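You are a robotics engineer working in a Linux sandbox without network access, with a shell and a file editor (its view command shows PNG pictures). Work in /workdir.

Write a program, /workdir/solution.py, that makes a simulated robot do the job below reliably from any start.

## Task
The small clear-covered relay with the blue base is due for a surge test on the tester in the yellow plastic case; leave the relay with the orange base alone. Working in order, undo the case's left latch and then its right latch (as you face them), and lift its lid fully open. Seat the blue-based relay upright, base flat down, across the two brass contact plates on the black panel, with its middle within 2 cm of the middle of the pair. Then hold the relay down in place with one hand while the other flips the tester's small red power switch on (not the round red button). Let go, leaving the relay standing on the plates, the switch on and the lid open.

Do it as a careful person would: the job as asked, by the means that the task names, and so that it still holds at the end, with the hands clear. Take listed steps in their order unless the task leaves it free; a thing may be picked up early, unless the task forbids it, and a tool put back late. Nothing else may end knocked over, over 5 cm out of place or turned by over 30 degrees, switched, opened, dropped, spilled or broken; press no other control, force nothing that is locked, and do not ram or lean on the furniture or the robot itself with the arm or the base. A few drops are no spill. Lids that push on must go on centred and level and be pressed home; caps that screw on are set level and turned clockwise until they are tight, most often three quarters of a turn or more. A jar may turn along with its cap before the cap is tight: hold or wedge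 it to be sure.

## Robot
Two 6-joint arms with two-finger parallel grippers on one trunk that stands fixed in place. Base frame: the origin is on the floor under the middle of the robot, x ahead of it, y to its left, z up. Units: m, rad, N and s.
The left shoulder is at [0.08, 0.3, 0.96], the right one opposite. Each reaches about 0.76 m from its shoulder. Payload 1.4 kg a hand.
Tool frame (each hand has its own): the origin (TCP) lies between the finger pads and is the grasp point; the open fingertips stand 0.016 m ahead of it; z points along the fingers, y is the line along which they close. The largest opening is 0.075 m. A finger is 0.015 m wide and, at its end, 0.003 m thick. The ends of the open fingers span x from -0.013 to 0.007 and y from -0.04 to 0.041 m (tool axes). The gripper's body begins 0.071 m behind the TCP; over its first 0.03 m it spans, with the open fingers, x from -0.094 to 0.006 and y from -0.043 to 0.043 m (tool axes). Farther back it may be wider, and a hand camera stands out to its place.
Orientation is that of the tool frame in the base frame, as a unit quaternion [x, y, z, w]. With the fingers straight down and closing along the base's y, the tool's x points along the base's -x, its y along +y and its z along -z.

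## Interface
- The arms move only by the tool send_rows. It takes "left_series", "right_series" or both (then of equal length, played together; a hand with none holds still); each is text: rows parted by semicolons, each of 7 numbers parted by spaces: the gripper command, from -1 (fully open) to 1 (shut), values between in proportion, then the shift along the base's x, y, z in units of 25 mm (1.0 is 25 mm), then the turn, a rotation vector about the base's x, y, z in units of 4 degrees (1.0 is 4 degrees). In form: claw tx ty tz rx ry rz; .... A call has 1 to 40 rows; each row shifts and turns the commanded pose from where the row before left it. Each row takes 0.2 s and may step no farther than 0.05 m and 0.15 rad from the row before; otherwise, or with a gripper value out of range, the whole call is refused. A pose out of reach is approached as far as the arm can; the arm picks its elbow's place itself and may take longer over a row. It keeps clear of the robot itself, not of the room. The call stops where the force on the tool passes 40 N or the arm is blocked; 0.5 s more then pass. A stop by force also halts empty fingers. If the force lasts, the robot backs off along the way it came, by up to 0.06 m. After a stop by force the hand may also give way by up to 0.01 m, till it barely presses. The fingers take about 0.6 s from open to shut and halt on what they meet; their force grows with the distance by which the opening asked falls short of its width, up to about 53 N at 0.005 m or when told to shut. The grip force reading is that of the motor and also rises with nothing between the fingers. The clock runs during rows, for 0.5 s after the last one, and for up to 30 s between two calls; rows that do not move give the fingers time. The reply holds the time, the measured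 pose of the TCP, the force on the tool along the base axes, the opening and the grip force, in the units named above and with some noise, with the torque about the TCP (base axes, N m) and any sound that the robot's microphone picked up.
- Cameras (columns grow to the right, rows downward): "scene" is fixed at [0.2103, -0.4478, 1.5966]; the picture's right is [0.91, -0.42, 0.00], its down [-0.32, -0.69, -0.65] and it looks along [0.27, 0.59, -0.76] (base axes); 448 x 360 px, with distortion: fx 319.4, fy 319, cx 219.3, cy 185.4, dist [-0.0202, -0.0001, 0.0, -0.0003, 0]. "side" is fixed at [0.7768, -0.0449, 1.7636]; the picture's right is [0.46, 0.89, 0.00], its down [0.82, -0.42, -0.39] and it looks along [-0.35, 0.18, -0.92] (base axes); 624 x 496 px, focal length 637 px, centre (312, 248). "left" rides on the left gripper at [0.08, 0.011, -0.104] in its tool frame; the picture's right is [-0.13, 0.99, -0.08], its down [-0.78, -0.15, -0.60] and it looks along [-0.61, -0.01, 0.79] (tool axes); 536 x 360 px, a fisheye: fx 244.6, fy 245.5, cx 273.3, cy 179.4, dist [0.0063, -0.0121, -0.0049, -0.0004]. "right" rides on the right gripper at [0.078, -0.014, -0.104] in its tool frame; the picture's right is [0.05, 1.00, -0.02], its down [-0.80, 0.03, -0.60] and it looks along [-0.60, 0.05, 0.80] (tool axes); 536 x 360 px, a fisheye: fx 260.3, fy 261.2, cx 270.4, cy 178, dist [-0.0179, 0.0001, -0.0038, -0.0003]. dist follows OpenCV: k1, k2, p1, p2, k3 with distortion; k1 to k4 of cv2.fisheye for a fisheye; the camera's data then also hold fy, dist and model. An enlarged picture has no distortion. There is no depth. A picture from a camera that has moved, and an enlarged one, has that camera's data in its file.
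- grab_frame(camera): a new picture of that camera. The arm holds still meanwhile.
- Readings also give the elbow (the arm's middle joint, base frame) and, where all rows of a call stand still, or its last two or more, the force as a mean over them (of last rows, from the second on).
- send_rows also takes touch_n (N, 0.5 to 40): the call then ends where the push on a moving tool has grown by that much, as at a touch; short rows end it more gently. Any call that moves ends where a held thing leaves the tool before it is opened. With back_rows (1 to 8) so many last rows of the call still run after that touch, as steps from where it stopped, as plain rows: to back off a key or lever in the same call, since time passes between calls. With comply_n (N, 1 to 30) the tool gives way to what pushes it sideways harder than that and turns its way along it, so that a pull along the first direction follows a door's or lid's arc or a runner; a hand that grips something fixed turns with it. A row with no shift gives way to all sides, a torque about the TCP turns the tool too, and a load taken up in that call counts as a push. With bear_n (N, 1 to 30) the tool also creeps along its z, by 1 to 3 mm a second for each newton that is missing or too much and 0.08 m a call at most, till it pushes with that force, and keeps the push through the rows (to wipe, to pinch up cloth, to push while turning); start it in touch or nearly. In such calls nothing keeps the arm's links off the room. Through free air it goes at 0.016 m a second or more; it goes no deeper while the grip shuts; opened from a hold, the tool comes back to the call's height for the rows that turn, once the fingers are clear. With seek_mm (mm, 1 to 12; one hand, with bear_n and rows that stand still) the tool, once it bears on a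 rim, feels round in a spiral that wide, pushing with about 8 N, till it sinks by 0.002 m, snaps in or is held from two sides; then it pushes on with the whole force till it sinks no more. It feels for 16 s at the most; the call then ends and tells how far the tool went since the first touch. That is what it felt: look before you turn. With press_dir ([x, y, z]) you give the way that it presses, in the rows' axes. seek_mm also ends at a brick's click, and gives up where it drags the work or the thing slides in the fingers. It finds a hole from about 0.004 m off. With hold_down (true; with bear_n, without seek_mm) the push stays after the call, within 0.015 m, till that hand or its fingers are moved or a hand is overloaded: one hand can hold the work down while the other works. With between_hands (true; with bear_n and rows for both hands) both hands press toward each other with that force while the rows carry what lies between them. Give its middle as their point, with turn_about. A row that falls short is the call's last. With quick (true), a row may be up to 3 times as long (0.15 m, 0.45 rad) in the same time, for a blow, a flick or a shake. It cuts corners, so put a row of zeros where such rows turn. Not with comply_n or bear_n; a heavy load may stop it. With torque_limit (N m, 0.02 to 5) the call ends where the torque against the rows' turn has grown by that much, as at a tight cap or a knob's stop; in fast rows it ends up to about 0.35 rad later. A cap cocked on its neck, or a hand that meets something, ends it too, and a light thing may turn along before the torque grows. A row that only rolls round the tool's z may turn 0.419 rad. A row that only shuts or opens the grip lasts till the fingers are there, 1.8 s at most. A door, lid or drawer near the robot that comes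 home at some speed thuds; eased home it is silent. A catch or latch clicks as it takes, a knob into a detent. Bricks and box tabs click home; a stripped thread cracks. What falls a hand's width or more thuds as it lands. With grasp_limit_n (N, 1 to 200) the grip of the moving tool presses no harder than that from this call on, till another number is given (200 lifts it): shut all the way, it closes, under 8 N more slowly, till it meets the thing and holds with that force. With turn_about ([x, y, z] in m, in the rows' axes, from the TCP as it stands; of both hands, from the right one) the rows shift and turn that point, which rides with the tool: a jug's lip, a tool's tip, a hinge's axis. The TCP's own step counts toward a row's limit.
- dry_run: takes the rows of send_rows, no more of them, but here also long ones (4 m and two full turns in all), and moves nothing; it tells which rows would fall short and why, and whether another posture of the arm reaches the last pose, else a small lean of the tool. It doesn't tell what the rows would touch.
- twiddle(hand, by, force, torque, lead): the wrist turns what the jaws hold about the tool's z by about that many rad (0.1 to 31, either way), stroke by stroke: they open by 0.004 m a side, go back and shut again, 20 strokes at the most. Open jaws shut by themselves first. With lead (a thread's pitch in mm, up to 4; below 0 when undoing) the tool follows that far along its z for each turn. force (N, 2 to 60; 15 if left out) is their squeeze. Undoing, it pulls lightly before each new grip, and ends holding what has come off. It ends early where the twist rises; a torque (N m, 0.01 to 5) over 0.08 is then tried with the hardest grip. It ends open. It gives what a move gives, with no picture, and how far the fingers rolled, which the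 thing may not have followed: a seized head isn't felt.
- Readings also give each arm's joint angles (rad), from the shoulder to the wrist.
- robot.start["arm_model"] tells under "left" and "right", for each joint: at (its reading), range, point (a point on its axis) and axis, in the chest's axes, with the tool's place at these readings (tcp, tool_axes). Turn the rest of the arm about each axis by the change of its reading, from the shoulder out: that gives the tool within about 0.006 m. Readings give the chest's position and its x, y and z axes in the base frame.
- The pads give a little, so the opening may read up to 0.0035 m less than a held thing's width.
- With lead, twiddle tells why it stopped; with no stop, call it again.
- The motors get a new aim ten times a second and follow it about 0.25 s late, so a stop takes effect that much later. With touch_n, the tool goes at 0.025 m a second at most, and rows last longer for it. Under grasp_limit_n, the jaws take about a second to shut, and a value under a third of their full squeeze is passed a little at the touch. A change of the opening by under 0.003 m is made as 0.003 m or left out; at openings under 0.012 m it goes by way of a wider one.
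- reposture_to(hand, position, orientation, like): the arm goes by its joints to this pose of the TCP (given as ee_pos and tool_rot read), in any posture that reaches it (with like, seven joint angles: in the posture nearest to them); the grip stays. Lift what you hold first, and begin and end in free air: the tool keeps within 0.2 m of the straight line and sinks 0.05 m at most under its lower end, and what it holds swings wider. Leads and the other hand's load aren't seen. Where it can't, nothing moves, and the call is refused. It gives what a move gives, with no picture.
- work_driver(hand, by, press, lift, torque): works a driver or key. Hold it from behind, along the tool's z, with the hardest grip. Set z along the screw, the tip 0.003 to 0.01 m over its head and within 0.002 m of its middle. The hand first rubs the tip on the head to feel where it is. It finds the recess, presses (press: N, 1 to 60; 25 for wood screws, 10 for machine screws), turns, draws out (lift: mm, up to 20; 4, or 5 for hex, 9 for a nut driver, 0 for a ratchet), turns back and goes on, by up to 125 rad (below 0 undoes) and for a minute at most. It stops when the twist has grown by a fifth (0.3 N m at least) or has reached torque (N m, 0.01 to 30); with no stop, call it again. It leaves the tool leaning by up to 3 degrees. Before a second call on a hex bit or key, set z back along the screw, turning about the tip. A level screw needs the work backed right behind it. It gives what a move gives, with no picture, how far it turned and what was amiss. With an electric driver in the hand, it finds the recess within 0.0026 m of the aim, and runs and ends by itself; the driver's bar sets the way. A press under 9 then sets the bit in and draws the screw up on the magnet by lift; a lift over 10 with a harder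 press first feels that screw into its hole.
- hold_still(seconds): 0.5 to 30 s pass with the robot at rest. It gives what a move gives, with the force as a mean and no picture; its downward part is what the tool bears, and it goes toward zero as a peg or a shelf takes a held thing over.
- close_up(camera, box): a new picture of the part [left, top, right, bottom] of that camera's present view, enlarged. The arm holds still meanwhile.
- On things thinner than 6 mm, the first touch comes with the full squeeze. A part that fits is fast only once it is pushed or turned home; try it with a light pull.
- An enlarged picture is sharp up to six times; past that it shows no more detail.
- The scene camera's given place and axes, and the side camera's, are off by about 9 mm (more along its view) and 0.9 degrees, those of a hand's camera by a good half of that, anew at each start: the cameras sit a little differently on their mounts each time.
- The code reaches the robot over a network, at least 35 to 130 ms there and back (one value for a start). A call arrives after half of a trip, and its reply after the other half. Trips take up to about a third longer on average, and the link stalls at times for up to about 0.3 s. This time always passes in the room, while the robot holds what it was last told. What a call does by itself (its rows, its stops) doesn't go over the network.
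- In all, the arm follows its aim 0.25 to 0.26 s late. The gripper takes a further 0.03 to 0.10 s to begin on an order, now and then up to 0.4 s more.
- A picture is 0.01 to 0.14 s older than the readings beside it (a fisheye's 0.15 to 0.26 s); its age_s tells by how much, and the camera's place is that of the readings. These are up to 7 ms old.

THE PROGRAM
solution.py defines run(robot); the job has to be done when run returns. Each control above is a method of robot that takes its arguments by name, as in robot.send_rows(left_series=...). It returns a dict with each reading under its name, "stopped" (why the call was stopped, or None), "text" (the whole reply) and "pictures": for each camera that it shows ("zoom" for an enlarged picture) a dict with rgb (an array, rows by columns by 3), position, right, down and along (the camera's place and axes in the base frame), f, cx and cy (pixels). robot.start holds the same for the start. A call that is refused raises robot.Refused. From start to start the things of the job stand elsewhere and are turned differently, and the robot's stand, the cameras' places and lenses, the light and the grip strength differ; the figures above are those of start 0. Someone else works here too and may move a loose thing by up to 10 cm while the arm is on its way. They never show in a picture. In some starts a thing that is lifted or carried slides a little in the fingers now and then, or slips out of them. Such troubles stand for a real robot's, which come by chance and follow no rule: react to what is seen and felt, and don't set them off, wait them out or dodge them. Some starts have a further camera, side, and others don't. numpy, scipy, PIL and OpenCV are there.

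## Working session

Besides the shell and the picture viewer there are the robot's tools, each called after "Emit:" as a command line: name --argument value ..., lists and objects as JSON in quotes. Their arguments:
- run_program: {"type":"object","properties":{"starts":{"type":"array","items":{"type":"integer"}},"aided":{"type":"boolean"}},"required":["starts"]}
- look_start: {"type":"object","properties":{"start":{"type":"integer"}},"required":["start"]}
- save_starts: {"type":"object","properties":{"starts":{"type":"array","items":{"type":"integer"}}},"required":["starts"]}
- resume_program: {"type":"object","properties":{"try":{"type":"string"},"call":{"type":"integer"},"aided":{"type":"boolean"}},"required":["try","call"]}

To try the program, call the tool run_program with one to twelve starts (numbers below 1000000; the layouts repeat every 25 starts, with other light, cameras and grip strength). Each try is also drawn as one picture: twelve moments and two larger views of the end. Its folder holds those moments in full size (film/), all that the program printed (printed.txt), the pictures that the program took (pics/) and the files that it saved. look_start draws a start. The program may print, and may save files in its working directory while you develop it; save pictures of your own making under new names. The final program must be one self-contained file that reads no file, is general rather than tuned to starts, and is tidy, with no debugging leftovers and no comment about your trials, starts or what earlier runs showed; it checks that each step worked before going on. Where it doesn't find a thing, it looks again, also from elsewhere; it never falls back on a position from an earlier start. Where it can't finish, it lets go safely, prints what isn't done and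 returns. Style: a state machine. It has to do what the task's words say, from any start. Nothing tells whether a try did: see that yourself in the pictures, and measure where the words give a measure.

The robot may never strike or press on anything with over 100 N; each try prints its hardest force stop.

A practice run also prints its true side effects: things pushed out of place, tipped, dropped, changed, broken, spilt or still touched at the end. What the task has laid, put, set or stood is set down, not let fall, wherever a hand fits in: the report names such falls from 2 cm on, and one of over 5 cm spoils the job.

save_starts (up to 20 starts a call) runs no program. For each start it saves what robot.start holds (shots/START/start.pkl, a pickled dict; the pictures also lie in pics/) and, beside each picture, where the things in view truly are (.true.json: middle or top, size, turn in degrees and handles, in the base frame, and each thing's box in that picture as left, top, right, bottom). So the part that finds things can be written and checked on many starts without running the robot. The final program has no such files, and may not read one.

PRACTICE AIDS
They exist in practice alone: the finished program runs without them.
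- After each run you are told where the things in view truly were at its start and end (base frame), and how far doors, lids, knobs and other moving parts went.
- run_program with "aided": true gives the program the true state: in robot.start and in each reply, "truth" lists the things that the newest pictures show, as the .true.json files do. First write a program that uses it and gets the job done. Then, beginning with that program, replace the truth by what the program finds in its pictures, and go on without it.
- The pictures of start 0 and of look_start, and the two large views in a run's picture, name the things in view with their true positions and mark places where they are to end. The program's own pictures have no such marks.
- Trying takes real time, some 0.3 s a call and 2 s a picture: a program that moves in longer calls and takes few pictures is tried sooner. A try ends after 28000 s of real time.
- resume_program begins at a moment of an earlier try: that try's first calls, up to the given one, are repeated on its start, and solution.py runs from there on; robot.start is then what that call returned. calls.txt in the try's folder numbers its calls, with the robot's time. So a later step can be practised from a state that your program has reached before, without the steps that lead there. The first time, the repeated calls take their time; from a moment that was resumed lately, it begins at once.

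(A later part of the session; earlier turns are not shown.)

```bash
cd /workdir; cat src/e_job.py
```

```text
# --------------------------------------------------------------------------------------------------------- job

class State(enum.Enum):
    SURVEY = "finding the tester and the relays"
    LEFT_LATCH = "undoing the left latch"
    RIGHT_LATCH = "undoing the right latch"
    OPEN_LID = "opening the lid"
    SEAT_RELAY = "seating the relay on the plates"
    SWITCH_ON = "switching on while the relay is held down"
    PUT_BACK = "putting the tester back in its place"
    CHECK = "checking the result"
    MAKE_ROOM = "setting the relay aside"
    BRING_NEAR = "sliding the tester within reach"
    DONE = "done"


STEPS = list(State)[:8]
MOST_VISITS = 9

HARDEST_GRIP, RELAY_GRIP, KEEPER_GRIP = 200, 25, 15
# The relay is held down harder after each vain push at the lever, which also keeps the tester from sliding.
HOLD_DOWN_FORCES = 7, 20
PRISE_SPREAD, FLIP_SPREAD = 0.017, 0.008
LIFT = 0.035 * Z
RELAY_SPHERES = np.array([(x, y, z) for x in (-10, 10) for y in (-10, 10) for z in (-19, 0, 19)]) * MM
SEAT_TOLERANCE = 0.012
# How far from its shoulder an arm still works with ease at the open lid, the plates and before the switch.
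LID_REACH, SEAT_REACH, HOLD_REACH, HOLD_ACROSS_REACH, FLIP_REACH = 0.67, 0.635, 0.715, 0.5, 0.59
LEEWAY = 0.015
# How far the tester may ever be drawn forward from its place, and pushed back from it.
MOST_DRAW, MOST_PUSH = 0.25, 0.05


def cheapest(costs):
    """From an array of costs for each arm: the arm and the index of the least; None and None if all are infinite."""
    arm = min(costs, key=lambda key: costs[key].min())
    return (arm, costs[arm].argmin()) if np.isfinite(costs[arm].min()) else (None, None)


def stand_off(p, R):
    """Where the hand waits before it closes in on a relay."""
    return p - 0.045 * R[..., 2] + 0.03 * Z, R


def pinch(R, height, short):
    """The tool's pose, or many, in the frame of a relay that it takes so many mm above and short of its middle."""
    return Pose(mm(0, 0, height) - short * MM * R[..., 2], R)


def relay_grasps():
    """Sets of ways to take the relay, each with the opening that it needs and with its cost."""
    across = tool_axes(*grid((0, 90, 180, 270), range(0, 181, 5), (0, 180)))
    endwise = tool_axes(*grid(range(0, 360, 10), (90,), (-90, 90)))
    kinds = (across, 12, 56, 0), (across, 12, 46, 1.5), (across, -10, 46, 2), (endwise, 0, 72, 2)
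    for R, height, opening, cost in kinds:
        yield pinch(R, height, 4), opening * MM, cost
        yield pinch(R, height, 13), opening * MM, cost + 1


def resting(places, axes):
    """The poses of a relay that rests on any of some places with its axes so, turned any way about the vertical."""
    R = turn(Z, np.arange(0, 360, 10) * DEG) @ axes
    return Pose(np.repeat(places, len(R), 0) + abs(axes[2]) @ RELAY_HALF * Z, np.tile(R, (len(places), 1, 1)))


class Job:
    """The state machine.

    Each state has a method of its name, which does one step, checks it, and gives the next state or raises Setback.
    """

    def __init__(self, robot):
        self.scene = Scene(robot)
        self.done = set()
        self.home, self.relay_stand, self.pushes = None, None, 0

    def run(self):
        state, visits = State.SURVEY, collections.Counter()
        while state is not State.DONE and visits[state] < MOST_VISITS:
            self.scene.variety = 0.2 * visits[state]
            visits[state] += 1
            try:
                self.clear_hands()
                if state is not State.SURVEY:
                    self.scene.track_tester()
                state = getattr(self, state.name.lower())()
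            except Setback as setback:
                print(f"Setback in {state.value}: {setback}.")
                self.let_go()
        if state is not State.DONE:
            self.give_up()

    def after(self, *finished):
        """Note steps as done. Gives the first step that isn't."""
        self.done.update(finished)
        return next((step for step in STEPS if step not in self.done), State.DONE)

    def clear_hands(self):
        for arm in self.scene.arms:
            self.scene.park(arm)

    def let_go(self):
        """Stop pushing, release what is pinched and draw the fingers off it."""
        for arm in self.scene.arms:
            try:
                arm.relax()
                if len(arm.load) and arm.gap() > 0.02:
                    arm.feel(arm.pose().shifted(-0.2 * Z), -Z, 0.2)
                arm.load = arm.load[:0]
                if arm.gap() > arm.opening + 0.005:
                    arm.grip(min(arm.gap() + 0.02, FULL_OPENING))
                if arm.distance(arm.pose().p) > 0.3:
                    arm.nudge(0.015 * Z - 0.035 * arm.pose().R[:, 2])
            except Setback as setback:
                print(f"Setback in letting go: {setback}.")

    def give_up(self):
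        try:
            self.clear_hands()
            self.put_back()
            self.clear_hands()
        except Setback:
            self.let_go()
        print("Not done: " + "; ".join(step.value for step in STEPS if step not in self.done) + ".")

    # The states.

    def survey(self):
        scene = self.scene
        scene.find_tester()
        for arm in scene.arms:
            scene.calibrate(arm)
            if arm.distance(scene.tester.p) < 0.8:
                scene.register(arm)
            scene.park(arm)
        scene.orange, scene.relay = scene.search(orange, False), scene.search(blue, True)
        if not scene.relay:
            raise Setback("the relay with the blue base isn't in sight")
        self.relay_stand = scene.relay.p
        return self.after(State.SURVEY)

    def left_latch(self):
        return self.undo_latch("left", State.LEFT_LATCH)

    def right_latch(self):
        return self.undo_latch("right", State.RIGHT_LATCH)

    def undo_latch(self, name, step):
        """Slip the shut fingertips in behind the hasp, prise it off its keeper by opening them, and sweep it down."""
        scene, tester, x = self.scene, self.scene.tester, LATCH_X[name]
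        swerve, first, last, roll = grid(range(-20, 21, 10), range(20, 46, 5), range(25, 51, 5), (-90, 90))
        R = tool_axes(scene.back() + swerve, first, roll)
        way = [(tester(mm(x, y, z)) - R @ TIP, R) for y, z in ((-150, 165), (-125, 128), (-111, 126))]
        heel_to_lid = np.maximum(-R[:, :, 0] @ tester.R[:, 1], 0)
        cost = 2 * abs(swerve) + 6 * heel_to_lid + 1.5 * abs(first - 25 * DEG) + 0.3 * abs(last - 45 * DEG)
        for angle in range(20, 181, 20):
            R = tool_axes(scene.back() + swerve, first + (last - first) * angle / 180, roll)
            on_leg = on_hasp(name, angle * DEG, np.interp(angle, (20, 60), (0.05, 0.038)))
            way.append((tester(on_leg) - R @ (TIP - 0.012 * X), R))

        def plan(ignored):
            touched = ("body", "hasps", "lid")
            return cheapest({arm: cost + np.max([scene.strain(arm, p, R, 0, touched, ignored) for p, R in way], 0)
                             for arm in scene.arms})

        arm, choice = plan(())
        tab = [on_hasp(name, np.linspace(0, np.pi, 20), 0.054) + side * X for side in (-0.013, 0, 0.013)]
        if not arm or scene.relay and relay_box(scene.relay).distance(tester(np.vstack(tab))).min() < 0.008:
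            return State.MAKE_ROOM if plan(("relay",))[0] else State.BRING_NEAR
        above, ready, against_lid, *sweep = (Pose(p[choice], R[choice]) for p, R in way)
        scene.travel(arm, above, 0)
        if hasp_hangs_open(scene.register(arm), tester, name):
            return self.after(step)
        arm.reach(ready)
        arm.nudge(against_lid.p - ready.p + 0.01 * tester.R[:, 1], step=0.004)
        for _ in range(4):
            arm.line(arm.leaning(Pose(arm.pose().p, ready.R), tester.R @ [0, 4, -12]), step=0.004)
            if tester.local(arm.pose()(TIP))[2] < 0.118:
                break
        arm.grip(0.011, grasp_limit_n=HARDEST_GRIP)
        arm.relax()
        arm.opening = PRISE_SPREAD / np.cos(first[choice])
        arm.nudge(tester.R @ mm(0, -16, 0), step=0.005)
        arm.opening = 0
        arm.line(sweep[0])
        if tester.local(arm.pose()(TIP))[1] > -0.125:
            raise Setback("the hasp doesn't come off its keeper")
        arm.line(*sweep[1:], step=0.01)
        forward = tester.R @ mm(0, -10, 0)
        arm.line(arm.pose().shifted(forward - 0.02 * arm.pose().R[:, 2]), above.shifted(forward))
        if not hasp_hangs_open(scene.register(arm), tester, name):
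            raise Setback("the hasp doesn't hang open")
        return self.after(step)

    def open_lid(self):
        """Pinch a keeper on the lid's front and lead it round the hinge, till the lid's own weight takes it home."""
        scene, tester = self.scene, self.scene.tester
        if scene.lid:
            scene.measure_lid(scene.nearer_arm(tester.p))
            if scene.lid == LID_OPEN:
                return self.after(State.OPEN_LID)
        side, swerve, first, last, end = grid((-1, 1), range(-15, 16, 5), (55, 60, 65), range(50, 91, 10),
                                              (105,) if scene.lid else (93, 96, 99, 102))
        keeper = mm(0, -126, 113) + np.outer(np.sign(side), mm(LATCH_X["right"], 0, 0))
        arc = [(tester(HINGE + np.einsum("nij,nj->ni", turn(X, -angle), keeper - HINGE)),
                tool_axes(scene.back() + swerve, first + (angle / end) ** 2 * (last - first)))
               for angle in np.linspace(scene.lid, end, 21)]
        before = arc[0][0] + tester.R @ mm(0, -55, 20), arc[0][1]
        arm, choice = cheapest({
            arm: scene.strain(arm, *before, 0.04) + 3 * abs(swerve) + abs(first - 60 * DEG) + 0.5 * last - 3 * end
            + np.max([scene.strain(arm, p, R, 0.04, ("body",), ("lid",)) for p, R in arc[::5]], 0)
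            for arm in scene.arms})
        if not arm:
            return State.BRING_NEAR
        before, *arc = (Pose(p[choice], R[choice]) for p, R in [before] + arc)
        if scene.lid:
            scene.turn_camera_on(arm, tester(HINGE), 0.36, 0)
            scene.register(arm)
        scene.travel(arm, before, 0.04)
        if not scene.lid:
            scene.register(arm)
        arm.reach(arc[0].shifted(-0.006 * tester.R[:, 1]))
        arm.nudge(0.007 * tester.R[:, 1])
        arm.grip(0, grasp_limit_n=KEEPER_GRIP * (1 + 2 * scene.variety))
        if not 0.009 < arm.gap() < 0.021:
            raise Setback("the fingers missed the lid's keeper")
        self.home = self.home or tester
        try:
            arm.line(*arc[1:], step=0.009)
        except Setback as setback:
            print(f"The lid's swing ended early: {setback}.")
        arm.grip(0.04)
        arm.line(arm.pose().shifted(0.03 * Z - 0.04 * arm.pose().R[:, 2]))
        scene.measure_lid(arm)
        if not scene.lid:
            self.done -= {State.LEFT_LATCH, State.RIGHT_LATCH}
        return self.after(State.OPEN_LID) if scene.lid == LID_OPEN else self.after()

    def seat_relay(self):
        """Stand the relay on the plates. If no hand can do so at one go, first put it where that is easier."""
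        scene = self.scene
        self.find_relay()
        if self.seated():
            return self.after(State.SEAT_RELAY)
        if not self.within_reach(State.SEAT_RELAY, scene.tester, LEEWAY):
            return State.BRING_NEAR
        if self.move_relay(seat=True):
            return self.after(State.SEAT_RELAY) if self.seated() else State.SEAT_RELAY
        if scene.on_panel(scene.relay) and not self.within_reach(State.SEAT_RELAY, scene.tester, -0.08):
            return State.BRING_NEAR
        return State.MAKE_ROOM

    def switch_on(self):
        """Press the relay down with one hand's fingertips while the other's push the lever over."""
        tester = self.scene.tester
        if self.pushes and self.lever_is_on():
            return self.after(State.SWITCH_ON)
        if not self.within_reach(State.SWITCH_ON, tester, LEEWAY):
            return State.BRING_NEAR
        holder, flipper = self.hands_for_switching(tester, LEEWAY)
        before_lever, push = self.poise_at_switch(flipper)
        above_relay = self.hold_down(holder)
        if not above_relay:
            self.done.discard(State.SEAT_RELAY)
            return State.SEAT_RELAY
        self.flip(flipper, push)
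        flipper.line(flipper.pose().shifted(-0.015 * push.R[:, 2]), before_lever)
        holder.relax()
        holder.line(above_relay)
        return State.SWITCH_ON

    def put_back(self):
        home, tester = self.home or self.scene.tester, self.scene.tester
        if norm(home.p - tester.p) > 0.02 and norm(home(HANDLE) - tester(HANDLE)) > 0.012:
            self.slide_tester(home(HANDLE) - tester(HANDLE))
            return State.PUT_BACK
        return self.after(State.PUT_BACK)

    def check(self):
        scene = self.scene
        arm = scene.nearer_arm(scene.tester(PLATES))
        scene.turn_camera_on(arm, scene.tester(PLATES), 0.26)
        scene.register(arm)
        scene.relay = scene.spot(scene.masked(arm.view(scene.tester(PLATES), 0.11)), blue)
        scene.park(arm)
        if not self.seated(0.017):
            self.done -= {State.SEAT_RELAY, State.PUT_BACK}
            return State.SEAT_RELAY
        return self.after(State.CHECK)

    def make_room(self):
        """Stand the relay on a free spot. If it is too close before the tester for that, first push the tester back."""
        scene = self.scene
        self.find_relay()
        if self.move_relay(seat=False):
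            return self.after()
        shift = scene.tester.R @ mm(-15, 45, 0)
        hemmed_in = -0.21 < scene.tester.local(scene.relay.p)[1] < -0.11
        if not hemmed_in or (self.home or scene.tester).local(scene.tester.p + shift)[1] > MOST_PUSH:
            scene.relay = None
            raise Setback("no hand can get at the relay")
        self.slide_tester(shift)
        return State.MAKE_ROOM

    def bring_near(self):
        """Slide the tester by as little as brings the rest of the job within reach, keeping it off the relays."""
        scene, tester = self.scene, self.scene.tester
        footprint = [scene.obstacles(scene.left)[name] for name in ("body", "handle", "hasps")]

        def clears(shift, relay):
            if not relay or scene.on_panel(relay):
                return True
            swept = relay(RELAY_SPHERES) - np.linspace(0.3 * shift, shift, 8)[:, None]
            return min(box.distance(swept).min() for box in footprint) > 0.022

        shifts = sorted((mm(x, y, 0) for x in range(-80, 21, 10) for y in range(-240, -29, 10)),
                        key=lambda shift: norm(shift * [1.5, 1, 0]))
        shifts = [shift for shift in shifts @ tester.R.T
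                  if clears(shift, scene.orange) and -(self.home or tester).local(tester.p + shift)[1] < MOST_DRAW]
        for last in (State.SWITCH_ON, State.SEAT_RELAY):
            steps = {self.after(), *STEPS[:STEPS.index(last) + 1]} - self.done
            serving = [shift for shift in shifts
                       if all(self.within_reach(step, tester.shifted(shift), 0) for step in steps)]
< truncated lines 326-334 >
..., step, tester, leeway):
        """Whether the arms would do a step with ease if the tester stood at a pose."""
        scene = self.scene
        if step is State.OPEN_LID:
            return min(scene.nearest(tester(mm(x, 140, 0))) for x in LATCH_X.values()) < LID_REACH + leeway
        if step is State.SEAT_RELAY:
            places = [PLATES] + ([scene.tester.local(scene.relay.p)] if scene.on_panel(scene.relay) else [])
            return max(scene.nearest(tester(place)) for place in places) < SEAT_REACH + leeway
        return step is not State.SWITCH_ON or bool(self.hands_for_switching(tester, leeway))

    # The relay.

    def find_relay(self):
        self.scene.relay = self.scene.relay or self.scene.search(blue, True)
        self.clear_hands()
        if not self.scene.relay:
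            raise Setback("the relay with the blue base isn't in sight")

    def seated(self, tolerance=SEAT_TOLERANCE):
        relay = self.scene.relay
        return relay and relay.R[2, 2] > 0.9 and norm((relay.p - self.scene.tester(PLATES))[:2]) < tolerance

    def handling(self, arm, opening, held, relay):
        """What it costs an arm to come to a resting relay, hold it and leave; for many grasps or many resting poses."""
        p, R = relay.p + (relay.R @ held.p[..., None])[..., 0], relay.R @ held.R
        return sum(share * self.scene.strain(arm, place, R, opening, (), ("relay",))
                   for share, place in ((1, p), (0.5, p + LIFT), (0.5, stand_off(p, R)[0])))

    def relay_goals(self, seat):
        """Sets of poses for the relay, each with the cost of going on from there, and the most wanted set first.

        They are: on the plates, upright on the table, and lying so that it can be stood up with the next move.
        """
        scene, home = self.scene, self.home or self.scene.tester
        plates = [scene.tester(PLATES)] * seat
        things = scene.obstacles(scene.left, ("table", "relay", "arm")).values()
        rows = sorted({-0.243, min(home.local(self.relay_stand)[1], -0.243)}, reverse=True)
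        spots = [home(x * MM * X + y * Y) for y in rows for x in (110, 80, 40, 150, 0, -40, -80)]
        spots = [spot for spot in spots if min(thing.distance(spot + 0.04 * Z) for thing in things) > 0.05]
        for places in filter(None, (plates, spots)):
            yield resting(places, np.eye(3)), 0
        if scene.relay.R[2, 2] < 0.9 and plates + spots:
            upright, lying = resting(plates + spots, np.eye(3)), resting(spots + plates, turn(X, np.pi / 2))
            grasps = [pinch(R, 12, 4) for R in tool_axes(*grid((270,), range(35, 66, 5), (0, 180)))]
            yield lying, np.min([self.handling(arm, 0.056, held, lying) + self.handling(arm, 0.056, held, upright).min()
                                 for arm in scene.arms for held in grasps], 0)

    def plan_move(self, seat, poised):
        """The easiest way to put the relay at a goal: an arm, its opening, and its pose here and there; or None."""
        scene, takes = self.scene, []
        for arm, (held, opening, cost) in itertools.product(scene.arms, relay_grasps()):
            p, R = scene.relay(held.p), scene.relay.R @ held.R
            end_on = abs(unit(scene.relay.local(stand_off(p, R)[0] + R @ arm.mount.p))[:, 2]) > 0.9
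            change = np.minimum(norm(rotation_vector(R @ arm.pose().R.T), axis=1) / 0.2, 1) if arm is poised else 2
            costs = cost + self.handling(arm, opening, held, scene.relay) + 0.7 * end_on + 0.5 * change
            takes += [(costs[i], arm, opening, Pose(held.p[i], held.R[i])) for i in np.flatnonzero(np.isfinite(costs))]
        for goals, onward in self.relay_goals(seat):
            plan, least = None, np.inf
            for cost, arm, opening, held in sorted(takes, key=lambda take: take[0]):
                if cost + np.min(onward) >= least:
                    break
                costs = cost + self.handling(arm, opening, held, goals) + onward + np.linspace(0, 0.3, len(goals.p))
                if costs.min() < least:
                    goal = Pose(goals.p[costs.argmin()], goals.R[costs.argmin()])
                    plan, least = (arm, opening, scene.relay @ held, goal @ held), costs.min()
            if plan:
                return plan
        return None

    def move_relay(self, seat):
        """Take the relay, set it down at a goal and look at it there. False if no arm can do that."""
        scene, arm = self.scene, None
        for _ in range(5):
            plan = self.plan_move(seat, arm)
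            if not plan:
                return False
            poised, (arm, opening, take, put) = arm, plan
            waiting = Pose(*stand_off(take.p, take.R))
            way = norm(waiting(arm.mount.p) - arm.pose()(arm.mount.p)) + norm(waiting.p - arm.pose().p)
            if arm is poised and way < 0.06:
                break
            scene.park(scene.other(arm))
            scene.travel(arm, waiting, opening)
            self.look_at_relay(arm)
        else:
            raise Setback("the relay doesn't stay where it is seen")
        arm.opening = opening
        held = take.inverse() @ scene.relay
        arm.reach(take.shifted(0.5 * (waiting.p - take.p)), tolerance=0.004)
        self.look_at_relay(arm, line_up=False)
        miss = scene.relay.p - take(held.p)
        if norm(miss) > 0.01:
            raise Setback("the relay has moved")
        arm.nudge(take.p + miss - arm.pose().p)
        arm.settle(take.shifted(miss))
        scene.relay = None
        arm.grip(0, grasp_limit_n=RELAY_GRIP)
        if not -0.009 < arm.gap() - 2 * abs(held.R[1]) @ RELAY_HALF < 0.003:
            raise Setback("the fingers missed the relay")
        arm.load = np.c_[held(RELAY_SPHERES), [0.012] * len(RELAY_SPHERES)]
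        arm.nudge(LIFT)
        scene.travel(arm, put.shifted(LIFT), speed=0.6)
        if scene.on_panel(put):
            scene.register(arm)
        arm.settle(put.shifted(LIFT), tolerance=0.004)
        if arm.gap() < 0.02:
            raise Setback("the relay slipped from the fingers")
        if not arm.feel(put, -Z, 0.02):
            raise Setback("nothing takes the relay's weight")
        arm.load = arm.load[:0]
        arm.grip(opening)
        arm.nudge(stand_off(put.p, put.R)[0] - put.p)
        scene.relay = put @ held
        self.look_at_relay(arm)
        return True

    def look_at_relay(self, arm, line_up=True):
        """Find the relay anew from close by. It is forgotten if it isn't there."""
        scene, expected = self.scene, self.scene.relay
        scene.relay = None
        if line_up:
            scene.register(arm, needed=scene.on_panel(expected))
        for radius in (0.07, 0.25):
            view = scene.masked(arm.view(expected.p, radius))
            found = scene.spot(view, blue, expected)
            if found:
                break
        else:
            raise Setback("the relay isn't where it was")
        found, _ = best_of(fit(view, relay_model(blue, True), found, 0.015, (lean, lean, 0.1), search=search)
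                           for lean, search in ((0, 0), (0.03, 0), (0.03, 0.03), (0.03, 0.08)))
        floor = PLATES[2] if scene.on_panel(found) else 0
        level = Rotation.align_vectors(Z, found.R @ np.round(found.R[2]))[0].as_matrix() @ found.R
        scene.relay = Pose([*found.p[:2], scene.tester.p[2] + floor + abs(level[2]) @ RELAY_HALF], level)
        arm.correct(scene.relay @ found.inverse() @ arm.pose())

    # The switch.

    def hands_for_switching(self, tester, leeway):
        """The arms that hold the relay and flip the switch with the tester at a pose; None if they don't reach."""
        scene = self.scene
        for holder, reach in ((scene.right, HOLD_REACH), (scene.left, HOLD_ACROSS_REACH)):
            if (holder.distance(tester(PLATES)) < reach + leeway
                    and scene.other(holder).distance(tester(SWITCH_PIVOT - 0.14 * Y)) < FLIP_REACH + leeway):
                return holder, scene.other(holder)
        return None

    def poise_at_switch(self, arm):
        """Bring the fingertips to where the lever shows just below them. Gives that pose, and the one to push from."""
        scene, tester = self.scene, self.scene.tester
        swerve, tilt = grid(range(-25, 26, 5), range(35, 76, 5))
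        R = tool_axes(scene.back() + swerve, tilt)
        height = np.outer(np.interp(tilt / DEG, (50, 70), (0.0165, 0.018)), Z)
        way = [tester(SWITCH_PIVOT + y * Y) + height - R @ TIP for y in (-0.012, 0.005)]
        cost = sum(scene.strain(arm, p, R, FLIP_SPREAD, ("body", "switch")) for p in way)
        cost += 1.5 * abs(swerve) + 0.7 * abs(tilt - 50 * DEG)
        if np.isinf(cost.min()):
            raise Setback("the hand can't get at the switch")
        push = Pose(way[0][cost.argmin()], R[cost.argmin()])
        swerve, tilt, farther = grid(range(-25, 26, 5), range(25, 51, 5), range(8))
        R = tool_axes(scene.back() + swerve, tilt)
        sight_line = turn(Y, 16 * DEG) @ unit(-arm.mount.p)
        p = tester(SWITCH_PIVOT) - (R @ sight_line) * (0.2 + 0.02 * farther / DEG)[:, None] - R @ arm.mount.p
        cost = scene.strain(arm, p, R, FLIP_SPREAD)
        cost += 2 * norm(rotation_vector(R @ push.R.T), axis=1) + 8 * norm(p - push.p, axis=1)
        if np.isinf(cost.min()):
            raise Setback("the hand has no place to look at the switch from")
        before = Pose(p[cost.argmin()], R[cost.argmin()])
        scene.travel(arm, before, FLIP_SPREAD)
        scene.register(arm)
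        if norm(arm.pose().p - before.p) > 0.015:
            arm.reach(before, tolerance=0.005)
            scene.register(arm)
        pose, support = find_lever(scene.masked(arm.view(tester(SWITCH_PIVOT), 0.05)), tester, False)
        if support > LEVER_SUPPORT:
            arm.correct(tester @ pose.inverse() @ arm.pose())
        return before, push

    def lever_is_on(self):
        """Look down on the lever. Where that doesn't settle it, go by the click that it gave."""
        scene, pivot = self.scene, self.scene.tester(SWITCH_PIVOT)
        arm = scene.nearer_arm(pivot)
        scene.turn_camera_on(arm, pivot, 0.26)
        scene.register(arm)
        view = scene.masked(arm.view(pivot, 0.05))
        scene.park(arm)
        off, on = (find_lever(view, scene.tester, state)[1] for state in (False, True))
        return on > off if abs(on - off) > 0.2 else scene.rig.clicked()

    def hold_down(self, arm):
        """Press on the relay's top. Gives the pose that the hand came from, or None if the relay isn't seated."""
        scene = self.scene
        swerve, tilt, roll = grid(range(-30, 31, 10), range(0, 81, 5), (-90, -45, 0, 45, 90))
        R = tool_axes(bearing(scene.relay.p - arm.foot) + swerve, tilt, roll)
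        from_top = abs(R[:, 2, :2]) @ mm(5, 2)[:, None] * Z - R @ TIP
        aloof = 0.025 * Z - 0.03 * unit((scene.relay.p - arm.foot) * [1, 1, 0])
        top = scene.relay(RELAY_HALF * Z)
        cost = sum(scene.strain(arm, top + from_top + off, R, 0, ("relay",)) for off in (0, aloof))
        cost += abs(swerve) + abs(tilt - 20 * DEG) + 0.3 * abs(roll)
        if np.isinf(cost.min()):
            raise Setback("the hand can't get over the relay")
        on_top = Pose(from_top[cost.argmin()], R[cost.argmin()])
        above = on_top.shifted(top + aloof)
        scene.travel(arm, above, 0)
        self.look_at_relay(arm)
        if not self.seated(0.015):
            return None
        on_top = on_top.shifted(scene.relay(RELAY_HALF * Z))
        arm.reach(on_top.shifted(0.025 * Z), tolerance=0.004)
        if not arm.feel(on_top, -Z, 0.008):
            raise Setback("the fingertips missed the relay's top")
        force = np.interp(self.pushes, (0, 3), HOLD_DOWN_FORCES)
        arm.line(arm.leaning(arm.corrected(arm.aim), -force * Z), step=0.005)
        if norm(arm.pose()(TIP) - on_top(TIP)) > 0.014:
            raise Setback("the fingertips slid on the relay's top")
        return above

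    def flip(self, arm, push):
        """Feel for the lever, then push ever harder till it clicks or yields."""
        back, rig = self.scene.tester.R[:, 1], self.scene.rig
        rig.sounds.clear()
        self.pushes += 1
        arm.reach(push.shifted(-0.014 * back))
        arm.feel(push, back, 0.007)
        touch, pressing = arm.pose(), arm.corrected(arm.aim)
        direction = unit(back + np.interp(push.R[2, 2], (-0.6, -0.35), (0, 0.9)) * push.R[:, 2])
        for force in range(2, 31, 2):
            off_line = arm.pose()(TIP) - push(TIP)
            off_line -= off_line @ back * back
            if rig.clicked() or (arm.pose()(TIP) - touch(TIP)) @ back > 0.016 or norm(off_line) > 0.013:
                break
            pressing = pressing.shifted(-0.5 * off_line)
            arm.line(arm.leaning(pressing, force * direction))
        arm.relax()

    # The tester.

    def slide_tester(self, shift):
        """Pinch the carrying handle and draw it along the table by a shift; slowly if the relay rides on the plates."""
        scene, tester = self.scene, self.scene.tester
        self.home = self.home or tester
        swerve, tilt, roll = grid(range(-10, 11, 5), range(25, 71, 5), (-90, 90))
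        R = tool_axes(scene.back() + swerve, tilt, roll)
        moving = ("handle", "hasps", "body", "lid", "switch", "button") + ("relay",) * int(scene.on_panel(scene.relay))
        way = [tester(HANDLE) - away * R[..., 2] for away in (0.075, 0.004)]
        arm, choice = cheapest({
            arm: sum(scene.strain(arm, p, R, 0.034, ("handle", "hasps", "body")) for p in way)
            + scene.strain(arm, way[1] + shift, R, 0.034, (), moving) + 2 * abs(swerve) + abs(tilt - 40 * DEG)
            for arm in scene.arms})
        if not arm:
            raise Setback("no hand can get at the tester's handle")
        above, take = (Pose(p[choice], R[choice]) for p in way)
        scene.travel(arm, above, 0.034)
        scene.register(arm)
        arm.reach(take.shifted(-0.025 * take.R[:, 2]))
        arm.nudge(0.025 * take.R[:, 2])
        arm.grip(0, grasp_limit_n=HARDEST_GRIP)
        if not 0.011 < arm.gap() < 0.022:
            raise Setback("the fingers missed the handle")
        start, force = arm.pose(), 6 * unit(shift)
        for _ in range(40):
            miss = (start.p + shift - arm.pose().p) * [1, 1, 0]
            if norm(miss) < 0.006 or norm(force) > 30 or arm.gap() < 0.011:
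                break
            on_way = Pose([*(arm.pose().p + unit(miss) * min(norm(miss), 0.02))[:2], start.p[2]], start.R)
            arm.line(arm.leaning(on_way, force - 3 * Z), step=0.0015 if scene.on_panel(scene.relay) else 0.006)
            force += 100 * (on_way.p - arm.pose().p) * [1, 1, 0]
        arm.relax()
        moved = (arm.pose().p - start.p) * [1, 1, 0]
        arm.grip(0.034)
        arm.nudge(above.p - take.p)
        scene.move_tester(tester.shifted(moved))


def run(robot):
    Job(robot).run()
```

```bash
cd /workdir; cat src/c_motion.py
```

```text
# ------------------------------------------------------------------------------------------------------ motion

JOINT_LOW = np.array([-2.58, -1.536, 0.24, -1.536, -1.536, -2.059])
JOINT_HIGH = np.array([2.58, 2.059, 3.054, 1.536, 1.536, 2.059])
STIFFNESS = np.array([80, 80, 80, 10, 10, 10.0])
SHOULDER_OUT, UPPER_ARM, FOREARM, FOREARM_BEND, WRIST_LINK = 0.02, 0.264, 0.25224, 0.24017, 0.074
WRIST_TO_TCP = mm(44, 0, 166.3)
TIP = mm(0, 0, 16)
FULL_OPENING = 0.075
# The likely size of an arm's errors (its joints, its place, its tool's axes), and of those of one sighting of it.
ARM_ERRORS = np.repeat([2 * DEG, 8 * MM, 0.6 * DEG], [6, 3, 3])
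SIGHTING_ERRORS = np.repeat([2.5 * MM, 0.6 * DEG], 3)

# Spheres (x, y, z, radius in mm, tool frame) that wrap one finger, whose pad is at y = 0, and the rest of the hand.
FINGER_SPHERES = np.array([(3, 2, 14, 2), (-3, 2, 14, 2), (3, 3, 2, 3), (-13, 3, 2, 3), (3, 4, -10, 4),
                           (-23, 4, -10, 4), (-10, 4, -10, 4), (0, 7, -25, 7), (-17, 7, -25, 7), (-35, 7, -26, 7),
                           (-3, 10, -45, 11), (-28, 10, -45, 11), (-54, 10, -45, 11), (-82, 10, -60, 11)]) * MM
HAND_SPHERES = np.array([(x, y, -84, 18) for x in (-10, -44, -78) for y in (-30, 0, 30)]
                        + [(-44, 0, -115, 36), (-44, 0, -165, 42), (40, 0, -125, 15), (5, 0, -135, 15)]) * MM
CAMERA_RADIUS = 0.021


class Setback(Exception):
    """A step could not be done, or did not have its effect."""


def tool_axes(heading, tilt, roll=0.0):
    """The tool's axes when its fingers lean by tilt from straight down toward a heading; takes arrays too."""
    return turn(Z, heading) @ turn(Y, np.pi - np.asarray(tilt)) @ turn(Z, roll)


def grid(*ranges):
    """Every combination of some lists of angles in degrees, as one flat array in radians for each list."""
    return [values.ravel() * DEG for values in np.meshgrid(*ranges)]


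class Box:
    """An obstacle: a box with corners given in mm in the frame of a pose."""

    def __init__(self, pose, low, high):
        self.pose, self.half = pose @ Pose((mm(*low) + mm(*high)) / 2), (mm(*high) - mm(*low)) / 2

    def distance(self, points):
        beyond = abs(self.pose.local(points)) - self.half
        return norm(np.maximum(beyond, 0), axis=-1) + np.minimum(beyond.max(-1), 0)


class Hollow:
    """An obstacle: one box with another cut out of it."""

    def __init__(self, solid, hole):
        self.solid, self.hole = solid, hole

    def distance(self, points):
        return np.maximum(self.solid.distance(points), -self.hole.distance(points))


class Balls:
    """An obstacle made of spheres."""

    def __init__(self, centres, radii):
        self.centres, self.radii = centres, radii

    def distance(self, points):
        squares = (points ** 2).sum(-1)[..., None] - 2 * points @ self.centres.T + (self.centres ** 2).sum(-1)
        return (np.sqrt(np.maximum(squares, 0)) - self.radii).min(-1)


class Rig:
    """The link to the robot: it keeps the newest readings and the sounds heard."""

    def __init__(self, robot):
        self.robot, self.readings, self.sounds = robot, dict(robot.start), []

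    def call(self, control, **arguments):
        try:
            reply = getattr(self.robot, control)(**arguments)
        except self.robot.Refused as refusal:
            raise Setback(f"{control} was refused: {refusal}") from None
        self.readings.update(reply)
        if reply.get("heard"):
            self.sounds.append(str(reply["heard"]))
        return reply

    def clicked(self):
        return "click" in " ".join(self.sounds)


class Camera:
    """One of the robot's cameras. Its views get the pose that it is believed to have."""

    def __init__(self, rig, name):
        self.rig, self.name, self.whole = rig, name, View(rig.robot.start["pictures"][name])

    def view(self, point=None, radius=None):
        """A new view; with a point and a radius, an enlarged one of that ball if it is in sight."""
        picture = None
        if point is not None:
            half = self.whole.f * np.arctan(radius / norm(point - self.whole.pose.p))
            low, high = np.clip(self.whole.project(point) + [[-half], [half]], 0, self.whole.size).astype(int)
            if (high - low).min() > max(half / 2, 12):
                reply = self.rig.call("close_up", camera=self.name, box=low.tolist() + high.tolist())
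                picture = reply["pictures"]["zoom"]
        view = View(picture or self.rig.call("grab_frame", camera=self.name)["pictures"][self.name])
        view.pose = self.whole.pose
        return view


class Chain:
    """The kinematics of an arm whose joints are off by a bias, and whose tool is off by an offset and a skew."""

    def __init__(self, foot):
        self.foot, self.bias, self.offset, self.skew = foot, np.zeros(6), np.zeros(3), np.eye(3)

    def joints(self, p, R):
        """The joint angles for a tool pose, or for many. Beyond the arm's reach the elbow comes out straight."""
        R = R @ self.skew.T
        wrist = p - self.offset - R @ WRIST_TO_TCP - self.foot
        yaw = np.arctan2(wrist[..., 1], wrist[..., 0])
        M = turn(Z, -yaw) @ R
        pitch = np.arctan2(M[..., 0, 2], M[..., 2, 2]) % (2 * np.pi)
        out = np.hypot(wrist[..., 0], wrist[..., 1]) - SHOULDER_OUT - WRIST_LINK * np.sin(pitch)
        up = wrist[..., 2] - WRIST_LINK * np.cos(pitch)
        cosine = (out ** 2 + up ** 2 - UPPER_ARM ** 2 - FOREARM ** 2) / (2 * UPPER_ARM * FOREARM)
        bend = np.arccos(np.clip(cosine, -1, 1))
        lift = np.arctan2(out, up) - np.arctan2(FOREARM * np.sin(bend), UPPER_ARM + FOREARM * np.cos(bend))
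        elbow = bend + FOREARM_BEND
        return np.stack([yaw, lift, elbow, pitch - lift - elbow, -np.arcsin(np.clip(M[..., 1, 2], -1, 1)),
                         np.arctan2(M[..., 1, 0], M[..., 1, 1])], -1) - self.bias

    def links(self, q):
        """For joint angles: the TCP, the tool's axes, and the places of shoulder, elbow and wrist."""
        q = q + self.bias
        plane = turn(Z, q[..., 0])
        pitches = np.cumsum(q[..., 1:4], -1) - [0, FOREARM_BEND, 0]
        places = [self.foot + self.offset + SHOULDER_OUT * plane[..., 0]]
        for i, length in enumerate((UPPER_ARM, FOREARM, WRIST_LINK)):
            pitch = pitches[..., i, None]
            places.append(places[-1] + length * (np.sin(pitch) * plane[..., 0] + np.cos(pitch) * Z))
        R = plane @ turn(Y, pitches[..., 2]) @ turn(X, q[..., 4]) @ turn(Z, q[..., 5])
        return places[-1] + R @ WRIST_TO_TCP, R @ self.skew, places[:3]

    def tool(self, q):
        return Pose(*self.links(q)[:2])

    def jacobian(self, q):
        """How the tool shifts (three rows) and turns (three more) with each joint."""
        now, (p, R, _) = self.tool(q), self.links(q + 1e-5 * np.eye(6))
        return np.hstack([p - now.p, rotation_vector(R @ now.R.T)]).T / 1e-5


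class Arm(Chain):
    """One arm. Its methods take and give true poses: the readings, corrected by what the hand's camera has seen."""

    def __init__(self, rig, side):
        super().__init__(np.add(rig.readings["chest position"], [*rig.readings["arm_model"][side]["point"][0][:2], 0]))
        self.rig, self.side, self.ideal = rig, side, Chain(self.foot)
        self.errors, self.doubt = np.zeros(len(ARM_ERRORS)), np.diag(ARM_ERRORS ** 2)
        self.aim = self.reading()
        self.opening = min(self.gap(), FULL_OPENING)
        self.camera = Camera(rig, side)
        self.mount = self.aim.inverse() @ self.camera.whole.pose
        self.load = np.zeros((0, 4))
        self.random = np.random.default_rng(0)

    def reading(self):
        readings = self.rig.readings
        return Pose(readings[self.side + "_ee_pos"], Rotation.from_quat(readings[self.side + "_tool_rot"]).as_matrix())

    def corrected(self, pose):
        return self.tool(self.ideal.joints(pose.p, pose.R))

    def pose(self):
        return self.corrected(self.reading())

    def gap(self):
        return self.rig.readings[self.side + "_opening"]

    def distance(self, point):
        return norm((point - self.foot)[:2])

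    def posture(self, pose=None):
        pose = pose or self.pose()
        return self.joints(pose.p, pose.R)

    def spheres(self, q, opening):
        """The centres and radii of spheres that wrap the fingers (first), the hand, its load and the arm."""
        finger = FINGER_SPHERES + [0, opening / 2, 0, 0]
        hand = np.vstack([finger, finger * [1, -1, 1, 1], HAND_SPHERES, [*self.mount.p, CAMERA_RADIUS], self.load])
        p, R, (shoulder, elbow, wrist) = self.links(q)
        arm = [elbow + share * (wrist - elbow) for share in (0, 0.25, 0.5, 0.75, 1)] + [(shoulder + 2 * elbow) / 3]
        centres = np.concatenate([p[..., None, :] + hand[:, :3] @ np.swapaxes(R, -1, -2), np.stack(arm, -2)], -2)
        return centres, np.r_[hand[:, 3], [0.045] * len(arm)]

    def clearance(self, q, obstacles, opening, touched=()):
        """The arm's distance from each obstacle and, leaving out the fingers, from each thing they may touch."""
        centres, radii = self.spheres(q, opening)
        skip = 2 * len(FINGER_SPHERES)
        gaps = [(thing.distance(centres) - radii).min(-1) for thing in obstacles]
        gaps += [(thing.distance(centres[..., skip:, :]) - radii[skip:]).min(-1) for thing in touched]
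        return np.stack(gaps, -1)

    def parts(self):
        """The fingers, the hand's body, the forearm and the upper arm, as convex parts that can hide things."""
        pose, (_, _, (shoulder, elbow, wrist)) = self.pose(), self.links(self.posture())
        hand = fingers(self.gap()) + [block((-94, -48, -101), (9, 48, -71)), block((-84, -38, -210), (-4, 38, -101))]
        knob = block((-40, -40, -40), (40, 40, 40))
        return [pose(part) for part in hand] + [np.vstack([knob + elbow, knob + end]) for end in (wrist, shoulder)]

    def view(self, point=None, radius=None):
        self.camera.whole.pose = self.pose() @ self.mount
        return self.camera.view(point, radius)

    def learn(self, pose):
        """Refine the estimate of the arm's lasting errors by a pose that the hand is seen at (a Kalman filter)."""
        reading = self.reading()
        effects = np.hstack([self.ideal.jacobian(self.posture()), block_diag(np.eye(3), reading.R)])
        surprise = np.r_[pose.p - reading.p, rotation_vector(pose.R @ reading.R.T)] - effects @ self.errors
        weight = np.linalg.inv(effects @ self.doubt @ effects.T + np.diag(SIGHTING_ERRORS ** 2))
        gain = self.doubt @ effects.T @ weight / max(surprise @ weight @ surprise / 20, 1)
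        self.errors, self.doubt = self.errors + gain @ surprise, self.doubt - gain @ effects @ self.doubt
        self.bias = self.errors[:6]
        self.correct(pose)

    def correct(self, pose):
        """Take note that the hand is really at a pose."""
        believed = self.pose()
        self.offset, self.skew = self.offset + pose.p - believed.p, self.skew @ believed.R.T @ pose.R

    def forget_correction(self):
        self.offset, self.skew = self.errors[6:9], turn(self.errors[9:])

    def send(self, poses, rest=0, **options):
        """Command one row for each pose, and some more that stand still."""
        claw = np.clip(1 - 2 * self.opening / FULL_OPENING, -1, 1)
        aims = [self.ideal.tool(self.posture(pose)) for pose in poses]
        aims += [aims[-1] if aims else self.aim] * rest
        for first in range(0, len(aims), 40):
            batch = aims[first:first + 40]
            rows = [np.r_[claw, (b.p - a.p) / 0.025, rotation_vector(b.R @ a.R.T) / (4 * DEG)]
                    for a, b in zip([self.aim] + batch, batch)]
            series = ";".join(" ".join(f"{value:.5f}" for value in row) for row in rows)
            reply = self.rig.call("send_rows", **{self.side + "_series": series}, **options)
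            stopped = reply["stopped"] or next((reply[key] for key in reply if "out of reach" in key), None)
            self.aim = self.reading() if stopped else batch[-1]
            if stopped:
                raise Setback(f"the {self.side} arm was stopped: {stopped}")

    def line(self, *goals, step=0.012, **options):
        """Move the commanded pose straight from goal to goal, at most a step in each row."""
        poses = []
        for a, b in zip((self.corrected(self.aim),) + goals, goals):
            spin = rotation_vector(b.R @ a.R.T)
            count = int(max(norm(b.p - a.p) / step, norm(spin) / min(6 * step, 0.13))) + 1
            poses += [Pose(a.p + (b.p - a.p) * k / count, turn(spin, k / count) @ a.R) for k in range(1, count + 1)]
        self.send(poses, **options)

    def grip(self, opening, **options):
        self.opening = opening
        self.send([], rest=3, **options)

    def settle(self, goal, tolerance=0.002, tries=5):
        """In free air, lead the soft joints on till the tool has really got to a goal close by."""
        for _ in range(tries):
            now, aim = self.pose(), self.corrected(self.aim)
            if norm(goal.p - now.p) < tolerance:
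                break
            if norm(goal.p - aim.p) > 0.04:
                raise Setback(f"something holds the {self.side} hand back")
            self.line(Pose(aim.p + 0.8 * (goal.p - now.p), turn(rotation_vector(goal.R @ now.R.T), 0.5) @ aim.R))

    def nudge(self, by, **options):
        self.line(self.corrected(self.aim).shifted(by), **options)

    def reach(self, goal, **options):
        """Go straight to a goal through free air."""
        self.line(goal)
        self.settle(goal, **options)

    def feel(self, goal, direction, doubt):
        """Creep along a direction, keeping to the line through a goal. True if something near the goal stops it."""
        trail = []
        for _ in range(30):
            miss = goal.p - self.pose().p
            trail.append(miss @ direction)
            if trail[-1] < -doubt:
                return False
            steps = 2 if trail[-1] < 0.004 else 3
            if len(trail) > steps + 1 and np.ptp(trail[-1 - steps:]) < (0.0012 * steps if trail[-1] < doubt else MM):
                return trail[-1] < doubt
            aside = miss - trail[-1] * direction
            self.nudge(direction * np.clip((trail[-1] - 0.004) / 2, 0.003, 0.012) + 0.5 * aside * (norm(aside) > MM))
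        return False

    def leaning(self, pose, force):
        """The pose to command so that the springy joints push with a force while the tool stays at a pose."""
        q = self.posture(pose)
        return self.tool(q + force @ self.jacobian(q)[:3] / STIFFNESS)

    def relax(self):
        """Stop pushing: command the pose that the tool is at."""
        self.line(self.pose())

    def route(self, goal, obstacles, opening, room):
        """Postures that lead to a goal with that much room to spare, found on a small random map; else None."""
        ends = np.clip([self.posture(), self.posture(goal)], JOINT_LOW, JOINT_HIGH)
        end_room = self.clearance(ends, obstacles, opening) - 0.003
        metric = np.array([0.6, 0.6, 0.4, 0.25, 0.2, 0.1])

        def free(q):
            away = norm((q[:, None] - ends) * metric, axis=-1)[..., None]
            needed = np.minimum((end_room + 4 * room * away).min(1), room)
            return (self.clearance(q, obstacles, opening) > needed).all(1)

        random = self.random
        p, R, _ = self.links(ends[0] + random.uniform(-0.3, 1.3, (300, 1)).clip(0, 1) * (ends[1] - ends[0]))
        wide = random.uniform(0.1, 1, (300, 1))
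        via = self.joints(p + wide * (random.normal(0, 0.08, (300, 3)) + 0.2 * Z + 0.2 * (self.foot - p)), R)
        via = np.clip(via + wide * random.normal(0, 0.1, via.shape), JOINT_LOW + 0.1, JOINT_HIGH - 0.1)
        nodes = np.vstack([ends, via[free(via)][:70]])
        lengths = norm((nodes[:, None] - nodes) * metric, axis=-1)
        costs, cleared = lengths + 0.03, set()
        while True:
            total, parent = dijkstra(costs, indices=1, return_predecessors=True)
            if np.isinf(total[0]):
                return None
            chain = [0]
            while chain[-1] != 1:
                chain.append(parent[chain[-1]])
            legs = {(a, b): np.linspace(nodes[a], nodes[b], int(lengths[a, b] / 0.012) + 2)[1:]
                    for a, b in zip(chain, chain[1:])}
            for (a, b), leg in legs.items():
                if (a, b) in cleared or free(leg).all():
                    cleared.add((a, b))
                else:
                    costs[a, b] = costs[b, a] = np.inf
            if cleared.issuperset(legs):
                return np.vstack(list(legs.values()))

    def travel(self, goal, obstacles, opening=None, speed=1.0):
        """Go to a goal round the obstacles, easing off at both ends."""
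        opening = self.opening if opening is None else opening
        for room in (0.03, 0.02, 0.01):
            way = self.route(goal, obstacles, max(opening, self.gap()), room)
            if way is not None:
                break
        else:
            raise Setback(f"the {self.side} arm has no free way")
        way = np.vstack([self.posture(), way])
        p, R, _ = self.links(way)
        spins = norm(rotation_vector(R[1:] @ np.swapaxes(R[:-1], 1, 2)), axis=1)
        rows = np.r_[0, np.maximum(norm(np.diff(p, axis=0), axis=1) / 0.04, spins / 0.12).cumsum()] / speed
        paces = np.arange(int(rows[-1]) + 3)
        paces = np.minimum(np.minimum(paces, paces[::-1]) + 1, 3).cumsum()
        q = np.column_stack([np.interp(paces / paces[-1] * rows[-1], rows, column) for column in way.T])
        self.opening = opening
        self.line(*(Pose(*pose) for pose in zip(*self.links(q)[:2])), step=0.048)
```

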